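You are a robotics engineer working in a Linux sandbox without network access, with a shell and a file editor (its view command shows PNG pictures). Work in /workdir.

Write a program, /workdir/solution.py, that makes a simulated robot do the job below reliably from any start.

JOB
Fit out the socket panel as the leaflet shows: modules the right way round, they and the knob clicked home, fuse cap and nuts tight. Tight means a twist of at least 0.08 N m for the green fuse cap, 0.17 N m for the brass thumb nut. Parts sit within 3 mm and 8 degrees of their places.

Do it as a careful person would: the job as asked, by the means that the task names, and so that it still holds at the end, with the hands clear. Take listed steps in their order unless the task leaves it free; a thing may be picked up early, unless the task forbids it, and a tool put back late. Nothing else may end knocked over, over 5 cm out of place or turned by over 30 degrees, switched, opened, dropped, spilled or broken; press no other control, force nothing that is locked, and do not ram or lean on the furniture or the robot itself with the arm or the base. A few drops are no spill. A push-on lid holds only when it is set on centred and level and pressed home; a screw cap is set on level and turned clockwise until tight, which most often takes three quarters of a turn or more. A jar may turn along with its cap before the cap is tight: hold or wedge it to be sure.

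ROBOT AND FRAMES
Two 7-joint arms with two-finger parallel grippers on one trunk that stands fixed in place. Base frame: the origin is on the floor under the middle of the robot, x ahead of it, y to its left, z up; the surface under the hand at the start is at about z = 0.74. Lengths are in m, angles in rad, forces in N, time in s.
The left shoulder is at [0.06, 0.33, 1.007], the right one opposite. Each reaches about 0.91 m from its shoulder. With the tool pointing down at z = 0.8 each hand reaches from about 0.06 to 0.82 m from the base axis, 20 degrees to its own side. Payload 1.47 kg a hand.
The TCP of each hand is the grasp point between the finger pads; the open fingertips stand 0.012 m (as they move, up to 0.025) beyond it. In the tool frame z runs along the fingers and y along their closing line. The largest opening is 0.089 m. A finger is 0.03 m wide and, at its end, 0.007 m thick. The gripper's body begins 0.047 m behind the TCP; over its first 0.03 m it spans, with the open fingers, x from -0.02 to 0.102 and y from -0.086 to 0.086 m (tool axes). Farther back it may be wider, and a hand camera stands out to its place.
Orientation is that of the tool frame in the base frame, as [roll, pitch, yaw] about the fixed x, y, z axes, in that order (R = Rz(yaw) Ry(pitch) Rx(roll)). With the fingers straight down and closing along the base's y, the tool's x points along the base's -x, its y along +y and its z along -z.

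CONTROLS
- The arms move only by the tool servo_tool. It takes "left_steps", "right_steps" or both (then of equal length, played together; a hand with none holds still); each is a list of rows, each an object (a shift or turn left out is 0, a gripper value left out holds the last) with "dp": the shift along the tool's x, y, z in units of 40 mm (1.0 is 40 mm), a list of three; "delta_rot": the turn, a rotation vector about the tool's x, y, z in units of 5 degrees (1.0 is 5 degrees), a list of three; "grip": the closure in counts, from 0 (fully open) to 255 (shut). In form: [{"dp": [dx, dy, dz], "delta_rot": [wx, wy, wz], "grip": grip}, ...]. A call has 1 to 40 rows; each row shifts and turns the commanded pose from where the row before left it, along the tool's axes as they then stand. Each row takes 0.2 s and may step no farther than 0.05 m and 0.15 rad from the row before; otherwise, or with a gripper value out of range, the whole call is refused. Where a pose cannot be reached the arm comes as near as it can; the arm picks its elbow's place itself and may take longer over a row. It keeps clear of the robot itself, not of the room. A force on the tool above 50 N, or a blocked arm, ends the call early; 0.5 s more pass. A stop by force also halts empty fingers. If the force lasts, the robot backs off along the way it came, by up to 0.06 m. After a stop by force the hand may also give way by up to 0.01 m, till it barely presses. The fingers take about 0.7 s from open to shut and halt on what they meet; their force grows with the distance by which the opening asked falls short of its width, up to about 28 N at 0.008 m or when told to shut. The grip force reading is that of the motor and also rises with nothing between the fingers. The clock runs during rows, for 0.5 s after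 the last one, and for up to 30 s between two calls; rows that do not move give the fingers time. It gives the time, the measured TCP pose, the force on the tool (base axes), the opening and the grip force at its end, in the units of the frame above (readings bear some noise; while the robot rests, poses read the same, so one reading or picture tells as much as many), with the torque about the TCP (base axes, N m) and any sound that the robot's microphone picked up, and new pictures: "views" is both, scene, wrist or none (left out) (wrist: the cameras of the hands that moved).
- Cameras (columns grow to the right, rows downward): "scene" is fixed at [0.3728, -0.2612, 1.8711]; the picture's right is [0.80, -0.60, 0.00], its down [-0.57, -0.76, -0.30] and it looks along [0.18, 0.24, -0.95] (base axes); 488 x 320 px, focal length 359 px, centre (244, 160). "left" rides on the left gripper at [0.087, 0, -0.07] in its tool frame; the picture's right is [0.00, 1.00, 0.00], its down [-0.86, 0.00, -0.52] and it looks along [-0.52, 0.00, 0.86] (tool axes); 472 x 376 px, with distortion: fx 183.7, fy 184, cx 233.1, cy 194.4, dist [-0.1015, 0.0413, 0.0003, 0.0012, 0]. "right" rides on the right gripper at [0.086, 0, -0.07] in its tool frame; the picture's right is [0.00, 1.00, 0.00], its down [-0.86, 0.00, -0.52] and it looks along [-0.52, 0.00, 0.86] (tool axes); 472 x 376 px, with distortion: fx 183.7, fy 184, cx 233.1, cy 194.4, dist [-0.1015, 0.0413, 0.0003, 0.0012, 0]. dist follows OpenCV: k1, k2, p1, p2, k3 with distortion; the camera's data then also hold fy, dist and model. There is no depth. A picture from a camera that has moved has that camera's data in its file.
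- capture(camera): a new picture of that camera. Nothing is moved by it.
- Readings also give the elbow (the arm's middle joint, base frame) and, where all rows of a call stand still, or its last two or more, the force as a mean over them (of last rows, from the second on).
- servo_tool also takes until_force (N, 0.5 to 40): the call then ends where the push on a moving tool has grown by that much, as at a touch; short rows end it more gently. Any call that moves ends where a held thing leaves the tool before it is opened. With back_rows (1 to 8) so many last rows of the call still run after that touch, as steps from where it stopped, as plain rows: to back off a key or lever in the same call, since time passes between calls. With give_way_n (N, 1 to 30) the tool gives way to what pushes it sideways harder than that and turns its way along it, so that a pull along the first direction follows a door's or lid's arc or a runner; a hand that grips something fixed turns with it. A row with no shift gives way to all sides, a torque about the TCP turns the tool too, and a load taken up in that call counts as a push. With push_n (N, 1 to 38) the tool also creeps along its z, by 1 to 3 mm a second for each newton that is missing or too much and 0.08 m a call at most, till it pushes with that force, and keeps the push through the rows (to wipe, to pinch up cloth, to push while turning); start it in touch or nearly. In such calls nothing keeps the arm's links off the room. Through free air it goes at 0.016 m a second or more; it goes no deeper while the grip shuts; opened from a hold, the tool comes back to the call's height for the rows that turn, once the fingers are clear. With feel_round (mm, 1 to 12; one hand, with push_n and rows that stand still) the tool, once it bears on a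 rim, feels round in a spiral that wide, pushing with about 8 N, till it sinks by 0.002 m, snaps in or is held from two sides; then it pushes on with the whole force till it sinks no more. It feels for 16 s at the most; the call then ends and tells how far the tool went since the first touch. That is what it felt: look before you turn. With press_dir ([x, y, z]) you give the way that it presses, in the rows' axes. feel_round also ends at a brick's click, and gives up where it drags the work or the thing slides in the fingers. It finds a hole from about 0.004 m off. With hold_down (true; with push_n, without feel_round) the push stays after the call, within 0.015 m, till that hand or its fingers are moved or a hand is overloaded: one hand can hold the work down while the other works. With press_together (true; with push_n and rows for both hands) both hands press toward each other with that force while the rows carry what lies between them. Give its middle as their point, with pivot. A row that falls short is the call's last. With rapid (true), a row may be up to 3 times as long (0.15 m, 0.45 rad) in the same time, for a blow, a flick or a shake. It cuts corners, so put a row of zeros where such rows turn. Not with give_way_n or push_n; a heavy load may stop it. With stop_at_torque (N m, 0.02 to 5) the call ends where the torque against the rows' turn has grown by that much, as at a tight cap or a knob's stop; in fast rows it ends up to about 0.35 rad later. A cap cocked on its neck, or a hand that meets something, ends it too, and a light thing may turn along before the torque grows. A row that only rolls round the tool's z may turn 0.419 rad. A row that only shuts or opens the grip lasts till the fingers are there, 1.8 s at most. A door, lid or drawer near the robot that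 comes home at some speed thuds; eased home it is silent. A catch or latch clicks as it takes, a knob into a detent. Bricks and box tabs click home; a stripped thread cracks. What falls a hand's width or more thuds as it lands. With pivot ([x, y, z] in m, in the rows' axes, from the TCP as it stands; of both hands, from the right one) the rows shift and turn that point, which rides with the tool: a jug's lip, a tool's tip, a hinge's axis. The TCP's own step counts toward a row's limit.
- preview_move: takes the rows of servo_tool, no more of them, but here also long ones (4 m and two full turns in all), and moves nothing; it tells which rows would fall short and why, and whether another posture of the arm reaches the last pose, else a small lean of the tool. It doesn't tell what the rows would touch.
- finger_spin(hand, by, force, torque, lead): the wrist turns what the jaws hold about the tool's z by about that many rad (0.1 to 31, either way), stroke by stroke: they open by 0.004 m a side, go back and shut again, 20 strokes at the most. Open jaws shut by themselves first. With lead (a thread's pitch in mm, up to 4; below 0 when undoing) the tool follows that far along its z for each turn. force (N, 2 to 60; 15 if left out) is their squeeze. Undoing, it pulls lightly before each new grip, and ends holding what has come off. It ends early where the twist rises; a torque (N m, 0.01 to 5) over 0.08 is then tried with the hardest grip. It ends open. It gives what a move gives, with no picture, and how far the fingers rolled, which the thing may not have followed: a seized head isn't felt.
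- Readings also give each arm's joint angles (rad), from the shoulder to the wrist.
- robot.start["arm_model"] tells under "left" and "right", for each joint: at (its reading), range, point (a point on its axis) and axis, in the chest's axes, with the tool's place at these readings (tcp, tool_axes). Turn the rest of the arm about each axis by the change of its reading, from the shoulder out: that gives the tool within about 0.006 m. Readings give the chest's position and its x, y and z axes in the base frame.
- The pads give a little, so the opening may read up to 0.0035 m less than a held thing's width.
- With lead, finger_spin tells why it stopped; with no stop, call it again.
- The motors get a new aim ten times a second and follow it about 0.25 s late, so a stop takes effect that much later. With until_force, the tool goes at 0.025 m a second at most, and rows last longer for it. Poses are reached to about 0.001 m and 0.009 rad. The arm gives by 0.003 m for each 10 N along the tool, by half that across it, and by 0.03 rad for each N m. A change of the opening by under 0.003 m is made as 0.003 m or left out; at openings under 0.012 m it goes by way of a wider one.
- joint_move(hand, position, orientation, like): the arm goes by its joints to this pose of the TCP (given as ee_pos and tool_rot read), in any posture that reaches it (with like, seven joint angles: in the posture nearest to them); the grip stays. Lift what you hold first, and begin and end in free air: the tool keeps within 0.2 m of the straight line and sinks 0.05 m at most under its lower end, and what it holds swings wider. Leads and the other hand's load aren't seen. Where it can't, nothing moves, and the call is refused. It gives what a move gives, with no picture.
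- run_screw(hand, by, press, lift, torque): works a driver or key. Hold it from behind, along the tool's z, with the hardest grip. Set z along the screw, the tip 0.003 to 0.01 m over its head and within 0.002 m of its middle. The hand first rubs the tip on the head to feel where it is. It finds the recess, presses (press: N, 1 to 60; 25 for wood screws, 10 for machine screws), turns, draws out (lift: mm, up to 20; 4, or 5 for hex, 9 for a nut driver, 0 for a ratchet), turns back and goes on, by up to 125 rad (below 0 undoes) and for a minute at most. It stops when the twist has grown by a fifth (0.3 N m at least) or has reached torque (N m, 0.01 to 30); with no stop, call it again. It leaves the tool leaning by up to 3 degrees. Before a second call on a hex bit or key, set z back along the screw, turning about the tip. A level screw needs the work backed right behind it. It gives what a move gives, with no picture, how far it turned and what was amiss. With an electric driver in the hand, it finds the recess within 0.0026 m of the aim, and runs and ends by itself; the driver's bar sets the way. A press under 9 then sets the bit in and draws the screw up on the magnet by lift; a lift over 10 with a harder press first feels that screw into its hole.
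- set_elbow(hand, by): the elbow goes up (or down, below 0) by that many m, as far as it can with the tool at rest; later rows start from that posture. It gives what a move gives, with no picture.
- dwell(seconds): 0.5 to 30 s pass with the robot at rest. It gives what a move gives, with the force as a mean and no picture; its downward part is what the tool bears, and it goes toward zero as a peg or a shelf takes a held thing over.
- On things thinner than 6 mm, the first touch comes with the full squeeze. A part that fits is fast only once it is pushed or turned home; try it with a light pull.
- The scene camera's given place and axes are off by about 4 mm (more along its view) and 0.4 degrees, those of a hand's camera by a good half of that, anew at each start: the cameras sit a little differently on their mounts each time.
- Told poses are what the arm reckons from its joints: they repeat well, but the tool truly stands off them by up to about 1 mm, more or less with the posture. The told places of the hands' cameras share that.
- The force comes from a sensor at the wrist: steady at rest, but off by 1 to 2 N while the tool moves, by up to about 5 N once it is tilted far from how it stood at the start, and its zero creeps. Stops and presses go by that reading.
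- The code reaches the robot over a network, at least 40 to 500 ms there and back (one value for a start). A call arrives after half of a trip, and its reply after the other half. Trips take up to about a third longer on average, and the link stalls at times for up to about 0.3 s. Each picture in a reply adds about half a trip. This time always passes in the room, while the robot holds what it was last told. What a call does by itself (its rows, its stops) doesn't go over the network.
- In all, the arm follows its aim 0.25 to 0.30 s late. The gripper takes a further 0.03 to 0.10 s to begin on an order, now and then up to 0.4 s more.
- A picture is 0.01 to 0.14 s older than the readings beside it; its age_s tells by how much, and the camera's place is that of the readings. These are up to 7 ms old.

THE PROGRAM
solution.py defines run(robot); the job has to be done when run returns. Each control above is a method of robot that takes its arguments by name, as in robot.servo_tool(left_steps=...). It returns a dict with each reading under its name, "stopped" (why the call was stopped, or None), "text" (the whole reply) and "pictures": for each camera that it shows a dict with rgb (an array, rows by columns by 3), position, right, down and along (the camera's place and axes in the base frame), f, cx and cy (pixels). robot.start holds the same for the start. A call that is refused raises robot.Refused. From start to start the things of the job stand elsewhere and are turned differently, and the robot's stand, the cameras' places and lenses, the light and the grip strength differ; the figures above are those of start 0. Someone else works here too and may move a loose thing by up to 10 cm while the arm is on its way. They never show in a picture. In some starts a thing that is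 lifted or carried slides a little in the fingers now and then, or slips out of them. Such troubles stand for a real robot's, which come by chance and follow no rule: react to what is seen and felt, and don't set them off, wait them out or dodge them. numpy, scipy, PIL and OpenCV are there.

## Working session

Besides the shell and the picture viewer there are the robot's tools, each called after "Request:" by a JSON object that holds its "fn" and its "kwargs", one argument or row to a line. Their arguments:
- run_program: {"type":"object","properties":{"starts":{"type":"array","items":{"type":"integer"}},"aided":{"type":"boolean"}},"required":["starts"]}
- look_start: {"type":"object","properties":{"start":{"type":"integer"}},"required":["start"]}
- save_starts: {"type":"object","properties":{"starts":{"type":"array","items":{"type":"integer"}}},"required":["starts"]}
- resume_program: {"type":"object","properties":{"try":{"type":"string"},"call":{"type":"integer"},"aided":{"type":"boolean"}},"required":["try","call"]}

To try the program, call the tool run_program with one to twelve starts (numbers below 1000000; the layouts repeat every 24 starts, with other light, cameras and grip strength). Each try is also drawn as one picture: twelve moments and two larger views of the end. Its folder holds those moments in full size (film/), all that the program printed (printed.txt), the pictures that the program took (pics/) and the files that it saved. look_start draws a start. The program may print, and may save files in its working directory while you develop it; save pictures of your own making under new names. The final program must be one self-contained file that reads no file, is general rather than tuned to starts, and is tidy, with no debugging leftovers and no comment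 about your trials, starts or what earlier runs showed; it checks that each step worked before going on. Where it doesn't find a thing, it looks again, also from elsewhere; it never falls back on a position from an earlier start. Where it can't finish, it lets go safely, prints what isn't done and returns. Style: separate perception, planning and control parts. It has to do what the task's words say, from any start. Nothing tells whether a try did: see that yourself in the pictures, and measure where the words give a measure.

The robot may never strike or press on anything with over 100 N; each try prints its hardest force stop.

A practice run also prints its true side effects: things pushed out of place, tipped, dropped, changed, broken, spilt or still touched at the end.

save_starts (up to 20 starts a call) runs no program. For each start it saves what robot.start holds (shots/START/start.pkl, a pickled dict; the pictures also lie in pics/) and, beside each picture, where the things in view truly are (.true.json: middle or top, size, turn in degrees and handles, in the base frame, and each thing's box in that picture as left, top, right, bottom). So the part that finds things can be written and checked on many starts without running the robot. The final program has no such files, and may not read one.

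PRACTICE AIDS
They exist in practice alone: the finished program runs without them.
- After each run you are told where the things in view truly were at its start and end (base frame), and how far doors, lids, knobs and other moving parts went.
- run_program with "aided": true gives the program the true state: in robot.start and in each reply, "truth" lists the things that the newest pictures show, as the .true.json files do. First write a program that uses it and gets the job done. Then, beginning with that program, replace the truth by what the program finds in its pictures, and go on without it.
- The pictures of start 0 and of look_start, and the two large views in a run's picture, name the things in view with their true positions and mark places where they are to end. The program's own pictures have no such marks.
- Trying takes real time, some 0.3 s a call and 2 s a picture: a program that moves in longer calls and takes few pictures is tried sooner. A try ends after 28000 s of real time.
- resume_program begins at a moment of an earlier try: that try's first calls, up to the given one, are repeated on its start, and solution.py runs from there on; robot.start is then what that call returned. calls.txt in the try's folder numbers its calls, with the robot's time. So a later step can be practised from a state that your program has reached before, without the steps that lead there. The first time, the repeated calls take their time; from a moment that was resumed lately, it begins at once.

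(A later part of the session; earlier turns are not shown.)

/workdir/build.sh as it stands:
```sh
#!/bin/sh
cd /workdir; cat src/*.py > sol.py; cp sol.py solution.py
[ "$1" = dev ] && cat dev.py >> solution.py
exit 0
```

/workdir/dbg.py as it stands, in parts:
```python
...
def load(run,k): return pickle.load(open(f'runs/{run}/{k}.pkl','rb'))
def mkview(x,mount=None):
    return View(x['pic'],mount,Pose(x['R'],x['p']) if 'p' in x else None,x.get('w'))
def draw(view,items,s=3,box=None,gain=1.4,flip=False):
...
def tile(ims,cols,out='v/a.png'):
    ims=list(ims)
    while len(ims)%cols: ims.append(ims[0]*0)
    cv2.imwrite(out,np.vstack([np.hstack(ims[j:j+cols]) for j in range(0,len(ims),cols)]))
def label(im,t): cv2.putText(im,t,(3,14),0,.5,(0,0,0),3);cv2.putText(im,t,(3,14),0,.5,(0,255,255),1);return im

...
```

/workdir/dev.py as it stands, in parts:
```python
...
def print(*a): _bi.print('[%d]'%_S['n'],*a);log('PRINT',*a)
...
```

```bash
cd /workdir; grep -v "servo" runs/009_start0/log.txt | cut -c1-260 | head -50; grep -n "feel_round\|snap\|until_force': 4" runs/009_start0/log.txt | cut -c1-60,150-520
```

```text
[2 5s]     joint l 0  p [ 419.8  263.7 1040. ] F [0.2 0.1 0. ] w88.8 q [  8 -22   2 127   1  75  -1] 
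[4 9s]     joint r 0  p [ 419.5 -264.  1040.2] F [ 0.2  0.3 -0.1] w88.8 q [ 11 -22   0 127   0  75   0] 
[7 16s]   view 0 left
[9 20s]   view 1 left
[11 24s]   view 2 left
[13 29s]   view 3 left
[15 32s]   view 4 left
[17 34s]   view 5 left
[20 40s]   view 6 right
[22 44s]   view 7 right
[24 49s]   view 8 right
[26 54s]   view 9 right
[28 56s]   view 10 right
[30 58s]   view 11 right
[30 58s] SURVEY [562.2 -29.3 740. ] [(array([ 1. ,  4.7, -1.3]), array([-0.3, -0.3,  0.1])), (array([ 2.1,  2.5, -1.2]), array([ 0.1, -0.1, -0.2]))] 20 [('narrow plate', '0.66', 68, 0), ('wide plate', '0.63', 76, 0), ('thumb nut', '0.60', 88, -33), ('timer kno
[30 58s] ===== the socket at 28 mm in the wide row real 55
[30 58s] PLAN right (442.5 -285.2 783.1 tw-1 ln-0) w42/56  -> (595.6 -0.8 797.1 tw0 ln-0) SEATS 0.04
[32 79s]   view 12 right
[32 79s] AGAIN True 0.29 d[-0.6  0.3  0. ] r[0.0, -0.0, 0.08] TRUE-err [-1.1  1.1  0. ] yaw -91.0 tilt 0 foot 0.74
[34 81s] TRIM d[-0.8 -0.5  0.7] r[-0.21, 0.0, -0.13] -> d[ 0.7 -0.2 -0.3] r[-0.21, 0.0, -0.13]
[39 89s]   view 13 right
[39 89s] HELD 0.59 tool d [-0.5  0.   0.1] r [ 0.  0. -0.] TRUE-err [-1.2  0.5 -0.7] yaw -90.0 tilt 0 foot 0.786
[39 89s] PANEL [-1.3  0.1  0. ] 0.04
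[42 92s] TRIM d[-0.3  0.2  1. ] r[0.24, -0.32, 0.14] -> d[-0.1  0.3 -0.3] r[-0.18, -0.04, 0.02]
[43 94s] OFFERED d[ 0.3  0.3 14.2] r[-0.18, 0.08, 0.14]
[47 118s] ===== the socket at -28 mm in the wide row real 96
[47 118s] PLAN right (611.9 -327.4 783.1 tw54 ln0) w42/56  -> (595.7 -57.8 797.1 tw90 ln-0) SEATS 0.05
[49 121s]   view 14 right
[49 121s] AGAIN True 0.28 d[0.2 0.1 0. ] r[-0.0, 0.0, -0.34] TRUE-err [-0.9  0.7 -0. ] yaw -126.0 tilt 0 foot 0.74
[51 124s] TRIM d[ 0.9  0.1 -0.9] r[0.12, 0.17, 0.32] -> d[-0.3  0.8  0.2] r[-0.19, -0.26, -0.02]
[56 130s]   view 15 right
[56 130s] HELD 0.63 tool d [-0.3  0.1  0.6] r [ 0.1  1.8 -0.1] TRUE-err [-0.3 -0.7 -1.1] yaw -90.0 tilt 0 foot 0.785
[56 130s] PANEL [-0.7 -0.2 -0. ] -0.03
[59 134s] TRIM d[ 1.  -0.  -0.5] r[-0.06, -0.15, -0.19] -> d[ 0.2  0.8 -0.4] r[-0.47, 0.15, 0.31]
[60 136s] OFFERED d[ 0.5  0.1 15.2] r[-0.35, 0.26, 0.31]
[64 152s] ===== the socket at -86 mm in the wide row real 124
[64 152s] PLAN right (584.9 -393.8 783.1 tw86 ln0) w42/56  -> (595.8 -114.8 797.1 tw90 ln0) SEATS 0.06
[66 155s]   view 16 right
[66 155s] AGAIN True 0.34 d[ 0.2 -0.7 -0. ] r[-0.0, -0.0, 0.08] TRUE-err [-0.9  0.5 -0. ] yaw -94.0 tilt 0 foot 0.74
[68 158s] TRIM d[ 0.3 -0.9 -0.7] r[-0.23, -0.01, 0.01] -> d[-0.7 -0.6 -0.6] r[0.23, 0.08, -0.04]
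[73 164s]   view 17 right
[73 164s] HELD 0.64 tool d [-0.5 -0.   0.2] r [0.  1.9 0. ] TRUE-err [-0.6 -0.7 -0.5] yaw -90.0 tilt 0 foot 0.787
[73 164s] PANEL [-0.7 -0.1  0. ] 0.01
[76 168s] TRIM d[-0.9 -0.1  0.8] r[0.31, -0.28, 0.04] -> d[-0.8  0.   0.8] r[-0.09, 0.02, -0.02]
[77 170s] OFFERED d[ 0.3 -0.3 10.2] r[-0.21, -0.16, -0.07]
[81 188s] ===== the charger at -142 mm in the wide row real 153
[81 188s] PLAN right (622.2 -465.6 783.1 tw47 ln0) w42/56  -> (595.9 -171.8 797.1 tw90 ln-0) SEATS 0.05
[83 191s]   view 18 right
[83 191s] AGAIN True 0.32 d[ 1.1 -0.2 -0. ] r[-0.0, 0.0, 0.26] TRUE-err [-0.6  0.2 -0. ] yaw -134.0 tilt 0 foot 0.74
[85 193s] TRIM d[0.  0.2 1.2] r[-0.19, 0.05, -0.27] -> d[ 0.  -0.1  0.2] r[-0.23, 0.01, 0.25]
51:[43 94s]     servo r 13 {'until_force': 4} p [595.6  -0.3t hand): the force on the tool changed by as much as was asked; the commanded pose now lies on the row's line, as far along as the tool got"]
53:[44 110s]     servo r 5 {'push_n': 10, 'feel_round': 4, ' 45  27  85 -23  55  45] ['the right tool went since the first touch: [-0.0002, -0.0004, -0.0072]', 'stopped in row 5 (right hand): it sank and bears again, or is held from two sides; the commanded pose is now the measured one']
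54:[45 115s]     servo r 26 {'until_force': 38} p [596.4  -0
76:[60 136s]     servo r 13 {'until_force': 4} p [595.4 -56.ht hand): the force on the tool changed by as much as was asked; the commanded pose now lies on the row's line, as far along as the tool got"]
78:[61 143s]     servo r 5 {'push_n': 10, 'feel_round': 4, '3  45  39  90 -34  59 -42] ['the right tool went since the first touch: [0.0004, 0.0001, -0.0051]', 'stopped in row 5 (right hand): it sank and bears again, or is held from two sides; the commanded pose is now the measured one']
79:[62 149s]     servo r 26 {'until_force': 38} p [596.1 -56
101:[77 170s]     servo r 13 {'until_force': 4} p [ 595.5 -1(right hand): the force on the tool changed by as much as was asked; the commanded pose now lies on the row's line, as far along as the tool got"]
103:[78 179s]     servo r 5 {'push_n': 10, 'feel_round': 4, q [ -9  41  39  96 -32  57 -48] ['the right tool went since the first touch: [0.0012, 0.0005, -0.0051]', 'stopped in row 5 (right hand): it sank and bears again, or is held from two sides; the commanded pose is now the measured one']
104:[79 185s]     servo r 26 {'until_force': 38} p [ 596.4 -topped in row 26 (right hand): the force on the tool changed by as much as was asked; the commanded pose now lies on the row's line, as far along as the tool got"]
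141:[104 226s]     servo r 13 {'until_force': 4} p [ 595.4 - (right hand): the force on the tool changed by as much as was asked; the commanded pose now lies on the row's line, as far along as the tool got"]
143:[105 229s]     servo r 5 {'push_n': 10, 'feel_round': 4, q [-18  36  41 105 -33  51 -52] ['the right tool went since the first touch: [-0.0007, -0.0006, -0.0063]', 'stopped in row 5 (right hand): it sank and bears again, or is held from two sides; the commanded pose is now the measured one']
```

```bash
cd /workdir; cat > t1.py <<'E'
from dbg import *
ims=[]
for k in (13,15,17,21):
    x=load('009_start0','v%03d'%k);v=mkview(x,x['mount'])
    im=draw(v,[],s=3,box=(140,130,330,300));ims.append(label(im,str(k)))
tile(ims,2)
E
./build.sh dev; python t1.py
```

```text
(no output)
```

View /workdir/v/a.png

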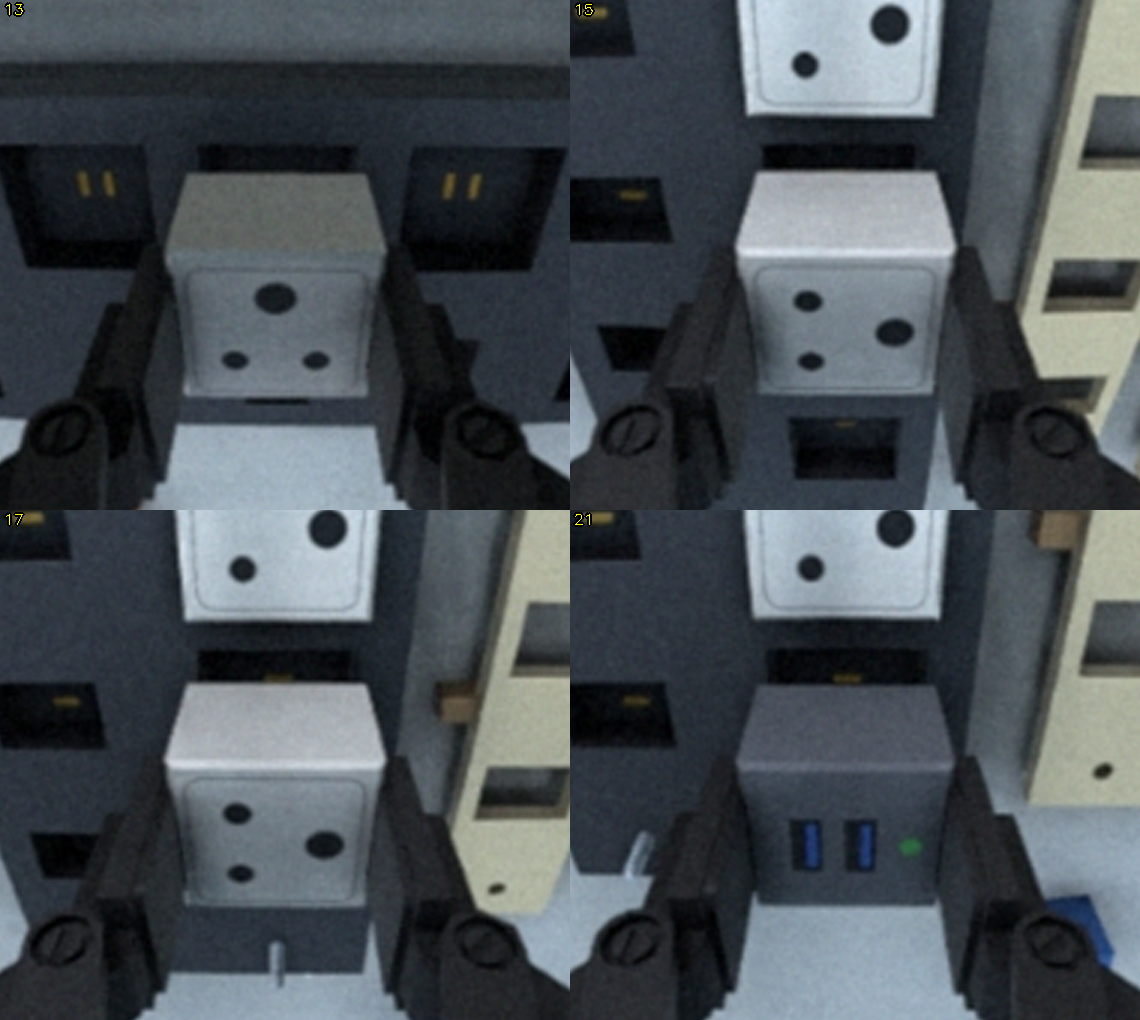

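```bash
cd /workdir; sed -n '51,56p;76,81p;101,106p;141,144p' runs/009_start0/log.txt | sed 's/q \[[^]]*\]//; s/; the commanded pose.*//' | cut -c1-330; cat runs/009_start0/calls.txt | sed -n '43,47p' | cut -c1-300
```

```text
[43 94s]     servo r 13 {'until_force': 4} p [595.6  -0.3 811.4] F [ 0.   0.  -0.4] w42.0  ["stopped in row 6 (right hand): the force on the tool changed by as much as was asked
[43 94s] OFFERED d[ 0.3  0.3 14.2] r[-0.18, 0.08, 0.14]
[44 110s]     servo r 5 {'push_n': 10, 'feel_round': 4, 'press_dir': [0.002, -0.0036, 1.0]} p [595.1  -0.9 799.2] F [ 0.3 -0.1  0.5] w42.0  ['the right tool went since the first touch: [-0.0002, -0.0004, -0.0072]', 'stopped in row 5 (right hand): it sank and bears again, or is held from two sides
[45 115s]     servo r 26 {'until_force': 38} p [596.4  -0.6 794.1] F [-13.4 -10.4  32.3] w42.0  ['heard: snap']
[46 117s]     servo r 1  p [596.3  -0.7 794. ] F [0.1 0.3 0.2] w48.8  
[47 118s]     servo r 3  p [595.3  -0.6 818.4] F [-0.3 -0.3  0. ] w48.8  
[60 136s]     servo r 13 {'until_force': 4} p [595.4 -56.1 813.3] F [ 0.4  0.2 -0.2] w42.0  ["stopped in row 5 (right hand): the force on the tool changed by as much as was asked
[60 136s] OFFERED d[ 0.5  0.1 15.2] r[-0.35, 0.26, 0.31]
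[61 143s]     servo r 5 {'push_n': 10, 'feel_round': 4, 'press_dir': [0.038, 0.0036, 0.9993]} p [596.2 -56.1 802.7] F [ 0.  -0.3  0.8] w42.0  ['the right tool went since the first touch: [0.0004, 0.0001, -0.0051]', 'stopped in row 5 (right hand): it sank and bears again, or is held from two sides
[62 149s]     servo r 26 {'until_force': 38} p [596.1 -56.3 795.1] F [-14.2  -9.1  31.7] w42.0  ['heard: snap']
[63 151s]     servo r 1  p [595.8 -56.3 795. ] F [0.1 0.2 0.1] w48.8  
[64 152s]     servo r 3  p [595.9 -57.9 821.9] F [ 0.  -0.1  0.2] w48.8  
[77 170s]     servo r 13 {'until_force': 4} p [ 595.5 -113.4  807.5] F [ 1.1 -0.1 -0.2] w42.0  ["stopped in row 8 (right hand): the force on the tool changed by as much as was asked
[77 170s] OFFERED d[ 0.3 -0.3 10.2] r[-0.21, -0.16, -0.07]
[78 179s]     servo r 5 {'push_n': 10, 'feel_round': 4, 'press_dir': [0.037, -0.0036, 0.9993]} p [ 596.9 -112.8  801.6] F [ 1.  -0.2 -0.5] w42.0  ['the right tool went since the first touch: [0.0012, 0.0005, -0.0051]', 'stopped in row 5 (right hand): it sank and bears again, or is held from two sides
[79 185s]     servo r 26 {'until_force': 38} p [ 596.4 -113.3  795.3] F [-4.7 -2.4  4.4] w42.0  ['heard: snap', "stopped in row 26 (right hand): the force on the tool changed by as much as was asked
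[80 186s]     servo r 1  p [ 596.3 -113.4  795.2] F [0.1 0.  0.2] w48.8  
[81 188s]     servo r 3  p [ 597.7 -113.   839.5] F [ 0.3 -0.2  0. ] w48.8  
[104 226s]     servo r 13 {'until_force': 4} p [ 595.4 -169.2  813.4] F [-0.1 -0.8  0.1] w42.0  ["stopped in row 6 (right hand): the force on the tool changed by as much as was asked
[104 226s] OFFERED d[ 0.3 -1.1 14.3] r[0.21, -0.03, -0.07]
[105 229s]     servo r 5 {'push_n': 10, 'feel_round': 4, 'press_dir': [0.033, -0.0016, 0.9995]} p [ 595.2 -169.6  806.8] F [ 0.6 -0.6  1.1] w42.0  ['the right tool went since the first touch: [-0.0007, -0.0006, -0.0063]', 'stopped in row 5 (right hand): it sank and bears again, or is held from two sides
[105 229s] PRINT Trying again: the charger at -142 mm in the wide row did not go in.
43 93.9 s servo_tool
44 109.5 s servo_tool
45 115.3 s servo_tool
46 117.1 s servo_tool
47 118.3 s servo_tool
```

View /workdir/runs/009_start0/film.png

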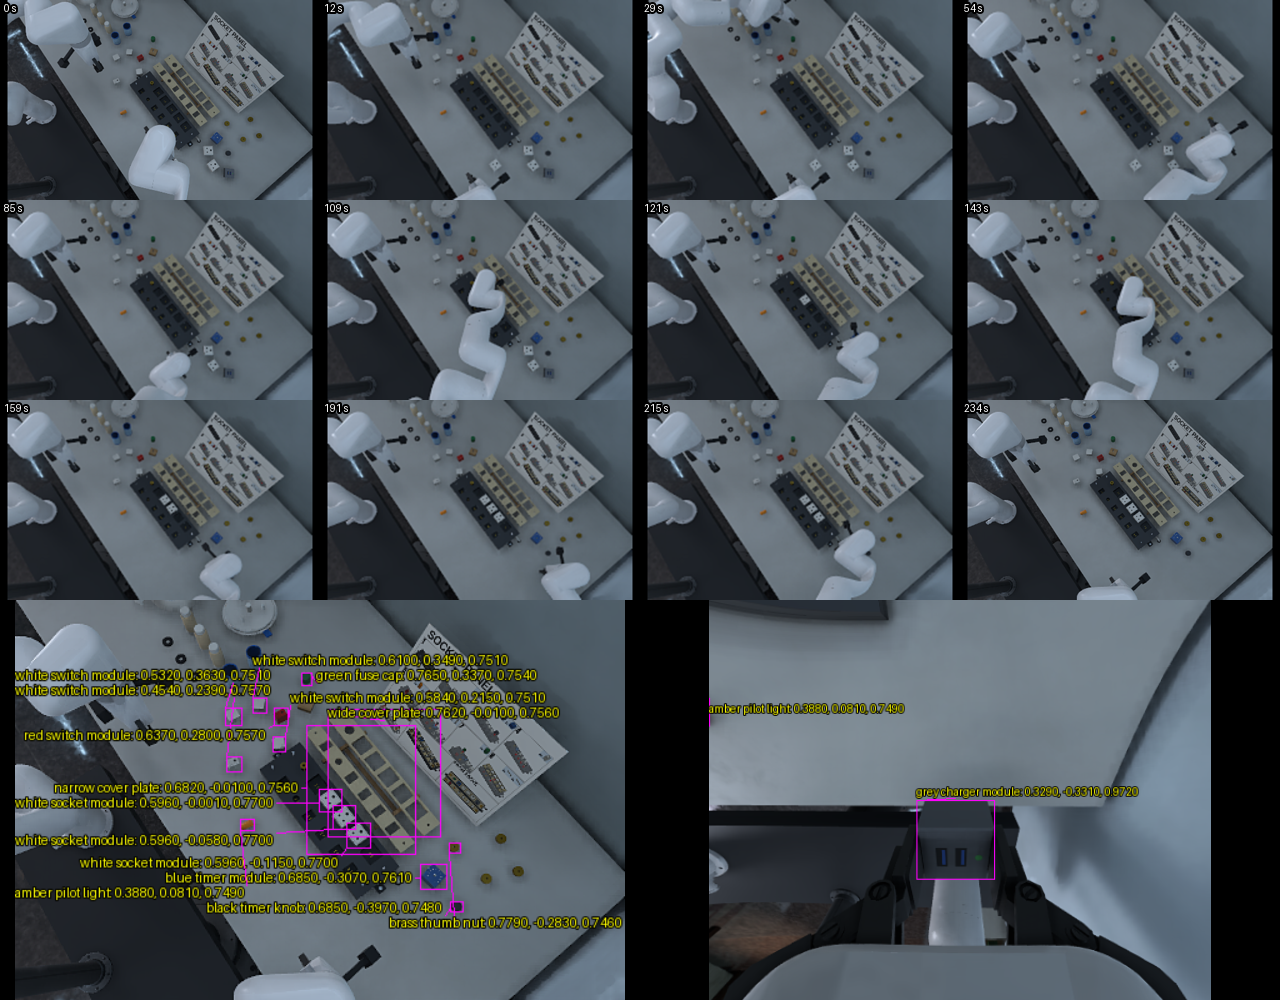

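```bash
cd /workdir; cat > solution.py <<'E'
import numpy as np
np.set_printoptions(precision=1,suppress=True,linewidth=200)
def show(o,s='right'):
    ex=[l for l in o['text'].split('\n') if l and not l.startswith(('left_','right_','chest','clock'))]
    print(o['clock'],np.array(o[s+'_ee_pos'])*1000,np.degrees(o[s+'_tool_rot']),'F',np.array(o[s+'_ft_force']),'T',np.round(o[s+'_ft_torque'],2),o[s+'_gripper_width'],[e[:90] for e in ex],repr(o.get('heard')))
def run(robot):
    S={"dp":[0,0,0]}
    show(robot.start)
    for f in (15,25,38,38):
        show(robot.servo_tool(right_steps=[S]*8,push_n=f,give_way_n=2))
    show(robot.servo_tool(right_steps=[{"grip":114}]))
    show(robot.servo_tool(right_steps=[{"dp":[0,0,-.5]}]*2))
E
```

```text
(no output)
```

Request:
{"fn": "resume_program", "kwargs": {
  "try": "009_start0",
  "call": 105
}}

```text
start 0: the program ran to its end; ended at 241 s after 6 calls; force stops 0; side effects: panel charger is still touched; picture: runs/010_start0/film.png
truly, at the start (base frame, m): narrow cover plate middle [0.682, -0.01, 0.756], turned -90.0 degrees; wide cover plate middle [0.762, -0.01, 0.756], turned -90.0 degrees; white socket module middle [0.443, -0.286, 0.756], turned -91.0 degrees; white socket module middle [0.586, -0.395, 0.756], turned -94.0 degrees; white socket module middle [0.613, -0.328, 0.756], turned -126.0 degrees; grey charger module middle [0.624, -0.466, 0.756], turned -134.0 degrees; blue timer module middle [0.685, -0.307, 0.761], turned -82.0 degrees; white switch module middle [0.454, 0.239, 0.757], turned -102.0 degrees; white switch module middle [0.532, 0.363, 0.751], turned 172.0 degrees; white switch module middle [0.584, 0.215, 0.751], turned 62.0 degrees; white switch module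 middle [0.61, 0.349, 0.751], turned 48.0 degrees; red switch module middle [0.637, 0.28, 0.757], turned -94.0 degrees; amber pilot light middle [0.388, 0.081, 0.749], turned 170.0 degrees; black timer knob middle [0.685, -0.397, 0.748], turned 81.0 degrees; green fuse cap middle [0.765, 0.337, 0.754], turned 122.0 degrees; brass thumb nut middle [0.779, -0.283, 0.746], turned 20.0 degrees
truly, at the end (base frame, m): narrow cover plate middle [0.682, -0.01, 0.756], turned -90.0 degrees; wide cover plate middle [0.762, -0.01, 0.756], turned -90.0 degrees; white socket module middle [0.596, -0.001, 0.77], turned -90.0 degrees; white socket module middle [0.596, -0.115, 0.77], turned -90.0 degrees; white socket module middle [0.596, -0.058, 0.77], turned -90.0 degrees; grey charger module middle [0.595, -0.172, 0.771], turned -90.0 degrees; blue timer module middle [0.685, -0.307, 0.761], turned -82.0 degrees; white switch module middle [0.454, 0.239, 0.757], turned -102.0 degrees; white switch module middle [0.532, 0.363, 0.751], turned 172.0 degrees; white switch module middle [0.584, 0.215, 0.751], turned 62.0 degrees; white switch module middle [0.61, 0.349, 0.751], turned 48.0 degrees; red switch module middle [0.637, 0.28, 0.757], turned -94.0 degrees; amber pilot light middle [0.388, 0.081, 0.749], turned 170.0 degrees; black timer knob middle [0.685, -0.397, 0.748], turned 81.0 degrees; green fuse cap middle [0.765, 0.337, 0.754], turned 122.0 degrees; brass thumb nut middle [0.779, -0.283, 0.746], turned 20.0 degrees
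228.8 [ 595.2 -169.7  806.9] [179.4   2.1  90.6] F [ 0.6 -0.6  1.1] T [-0. -0. -0.] 0.042 ["right joints allow a turn about the tool's z of: [4.887, -2.443]", 'the right tool went since the first touch: [-0.0007, -0.0006, -0.0063]', 'stopped in row 5 (right hand): it sank and bears again, or is held from two sides; the com'] None
231.0 [ 595.3 -169.9  802.7] [179.4   1.8  90.3] F [-1.5 -0.6 14.3] T [-0.   0.  -0.1] 0.042 ["right joints allow a turn about the tool's z of: [4.887, -2.443]"] None
233.2 [ 595.3 -169.9  801.2] [179.2   1.7  90.3] F [-1.6 -0.2 24.3] T [-0.1  0.1 -0.1] 0.042 ["right joints allow a turn about the tool's z of: [4.887, -2.443]"] None
235.4 [ 595.5 -170.6  794.5] [179.1   1.5  90.4] F [-1.9 -1.3 38.1] T [0.  0.3 0. ] 0.042 ["right joints allow a turn about the tool's z of: [4.887, -2.443]", 'heard: snap'] 'snap'
237.6 [ 595.5 -170.6  794.5] [179.1   1.5  90.4] F [ 0.3  0.3 37.1] T [ 0.   0.4 -0.1] 0.042 ["right joints allow a turn about the tool's z of: [4.887, -2.443]"] None
239.5 [ 595.4 -170.6  794.4] [179.2   1.4  90.4] F [0.2 0.  0.1] T [-0.  0. -0.] 0.0488 ["right joints allow a turn about the tool's z of: [4.887, -2.443]"] None
240.5 [ 590.4 -176.3  807.7] [-179.8    1.9   90.1] F [ 7.7  0.4 -4.2] T [-0.  -0.  -0.1] 0.05 ["right joints allow a turn about the tool's z of: [4.887, -2.443]"] None
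```

```bash
cd /workdir; cat > solution.py <<'E'
import numpy as np
np.set_printoptions(precision=1,suppress=True,linewidth=200)
def show(o,s='right'):
    ex=[l for l in o['text'].split('\n') if l and not l.startswith(('left','right','chest','clock'))]
    print(o['clock'],np.array(o[s+'_ee_pos'])*1000,np.degrees(o[s+'_tool_rot']),'F',np.array(o[s+'_ft_force']),o[s+'_gripper_width'],[e[:150] for e in ex])
def run(robot):
    S={"dp":[0,0,0]}
    show(robot.servo_tool(right_steps=[S]*10,push_n=38,give_way_n=2))
    show(robot.servo_tool(right_steps=[S]*8,push_n=1,give_way_n=1))
    show(robot.servo_tool(right_steps=[{"grip":114}]))
    show(robot.servo_tool(right_steps=[{"dp":[0,0,-.5]}]*2))
E
```

```text
(no output)
```

Request:
{"fn": "resume_program", "kwargs": {
  "try": "009_start0",
  "call": 105
}}

```text
start 0: the program ran to its end; ended at 236 s after 4 calls; force stops 0; side effects: none; picture: runs/011_start0/film.png
truly, at the start (base frame, m): narrow cover plate middle [0.682, -0.01, 0.756], turned -90.0 degrees; wide cover plate middle [0.762, -0.01, 0.756], turned -90.0 degrees; white socket module middle [0.443, -0.286, 0.756], turned -91.0 degrees; white socket module middle [0.586, -0.395, 0.756], turned -94.0 degrees; white socket module middle [0.613, -0.328, 0.756], turned -126.0 degrees; grey charger module middle [0.624, -0.466, 0.756], turned -134.0 degrees; blue timer module middle [0.685, -0.307, 0.761], turned -82.0 degrees; white switch module middle [0.454, 0.239, 0.757], turned -102.0 degrees; white switch module middle [0.532, 0.363, 0.751], turned 172.0 degrees; white switch module middle [0.584, 0.215, 0.751], turned 62.0 degrees; white switch module middle [0.61, 0.349, 0.751], turned 48.0 degrees; red switch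 module middle [0.637, 0.28, 0.757], turned -94.0 degrees; amber pilot light middle [0.388, 0.081, 0.749], turned 170.0 degrees; black timer knob middle [0.685, -0.397, 0.748], turned 81.0 degrees; green fuse cap middle [0.765, 0.337, 0.754], turned 122.0 degrees; brass thumb nut middle [0.779, -0.283, 0.746], turned 20.0 degrees
truly, at the end (base frame, m): narrow cover plate middle [0.682, -0.01, 0.756], turned -90.0 degrees; wide cover plate middle [0.762, -0.01, 0.756], turned -90.0 degrees; white socket module middle [0.596, -0.001, 0.77], turned -90.0 degrees; white socket module middle [0.596, -0.115, 0.77], turned -90.0 degrees; white socket module middle [0.596, -0.058, 0.77], turned -90.0 degrees; grey charger module middle [0.596, -0.172, 0.77], turned -90.0 degrees; blue timer module middle [0.685, -0.307, 0.761], turned -82.0 degrees; white switch module middle [0.454, 0.239, 0.757], turned -102.0 degrees; white switch module middle [0.532, 0.363, 0.751], turned 172.0 degrees; white switch module middle [0.584, 0.215, 0.751], turned 62.0 degrees; white switch module middle [0.61, 0.349, 0.751], turned 48.0 degrees; red switch module middle [0.637, 0.28, 0.757], turned -94.0 degrees; amber pilot light middle [0.388, 0.081, 0.749], turned 170.0 degrees; black timer knob middle [0.685, -0.397, 0.748], turned 81.0 degrees; green fuse cap middle [0.765, 0.337, 0.754], turned 122.0 degrees; brass thumb nut middle [0.779, -0.283, 0.746], turned 20.0 degrees
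231.4 [ 595.5 -170.8  795.4] [179.3   1.4  90.3] F [-0.6  0.  34. ] 0.042 ['heard: snap']
233.6 [ 595.3 -170.8  795.4] [179.3   1.3  90.4] F [ 3.7  1.9 -1.4] 0.042 []
234.6 [ 594.4 -171.7  794.8] [179.3   1.3  90.4] F [0.3 0.1 0. ] 0.0488 []
235.6 [ 593.7 -170.9  834.9] [179.3   1.3  90.4] F [ 0.7 -0.2 -0.2] 0.0488 []
```

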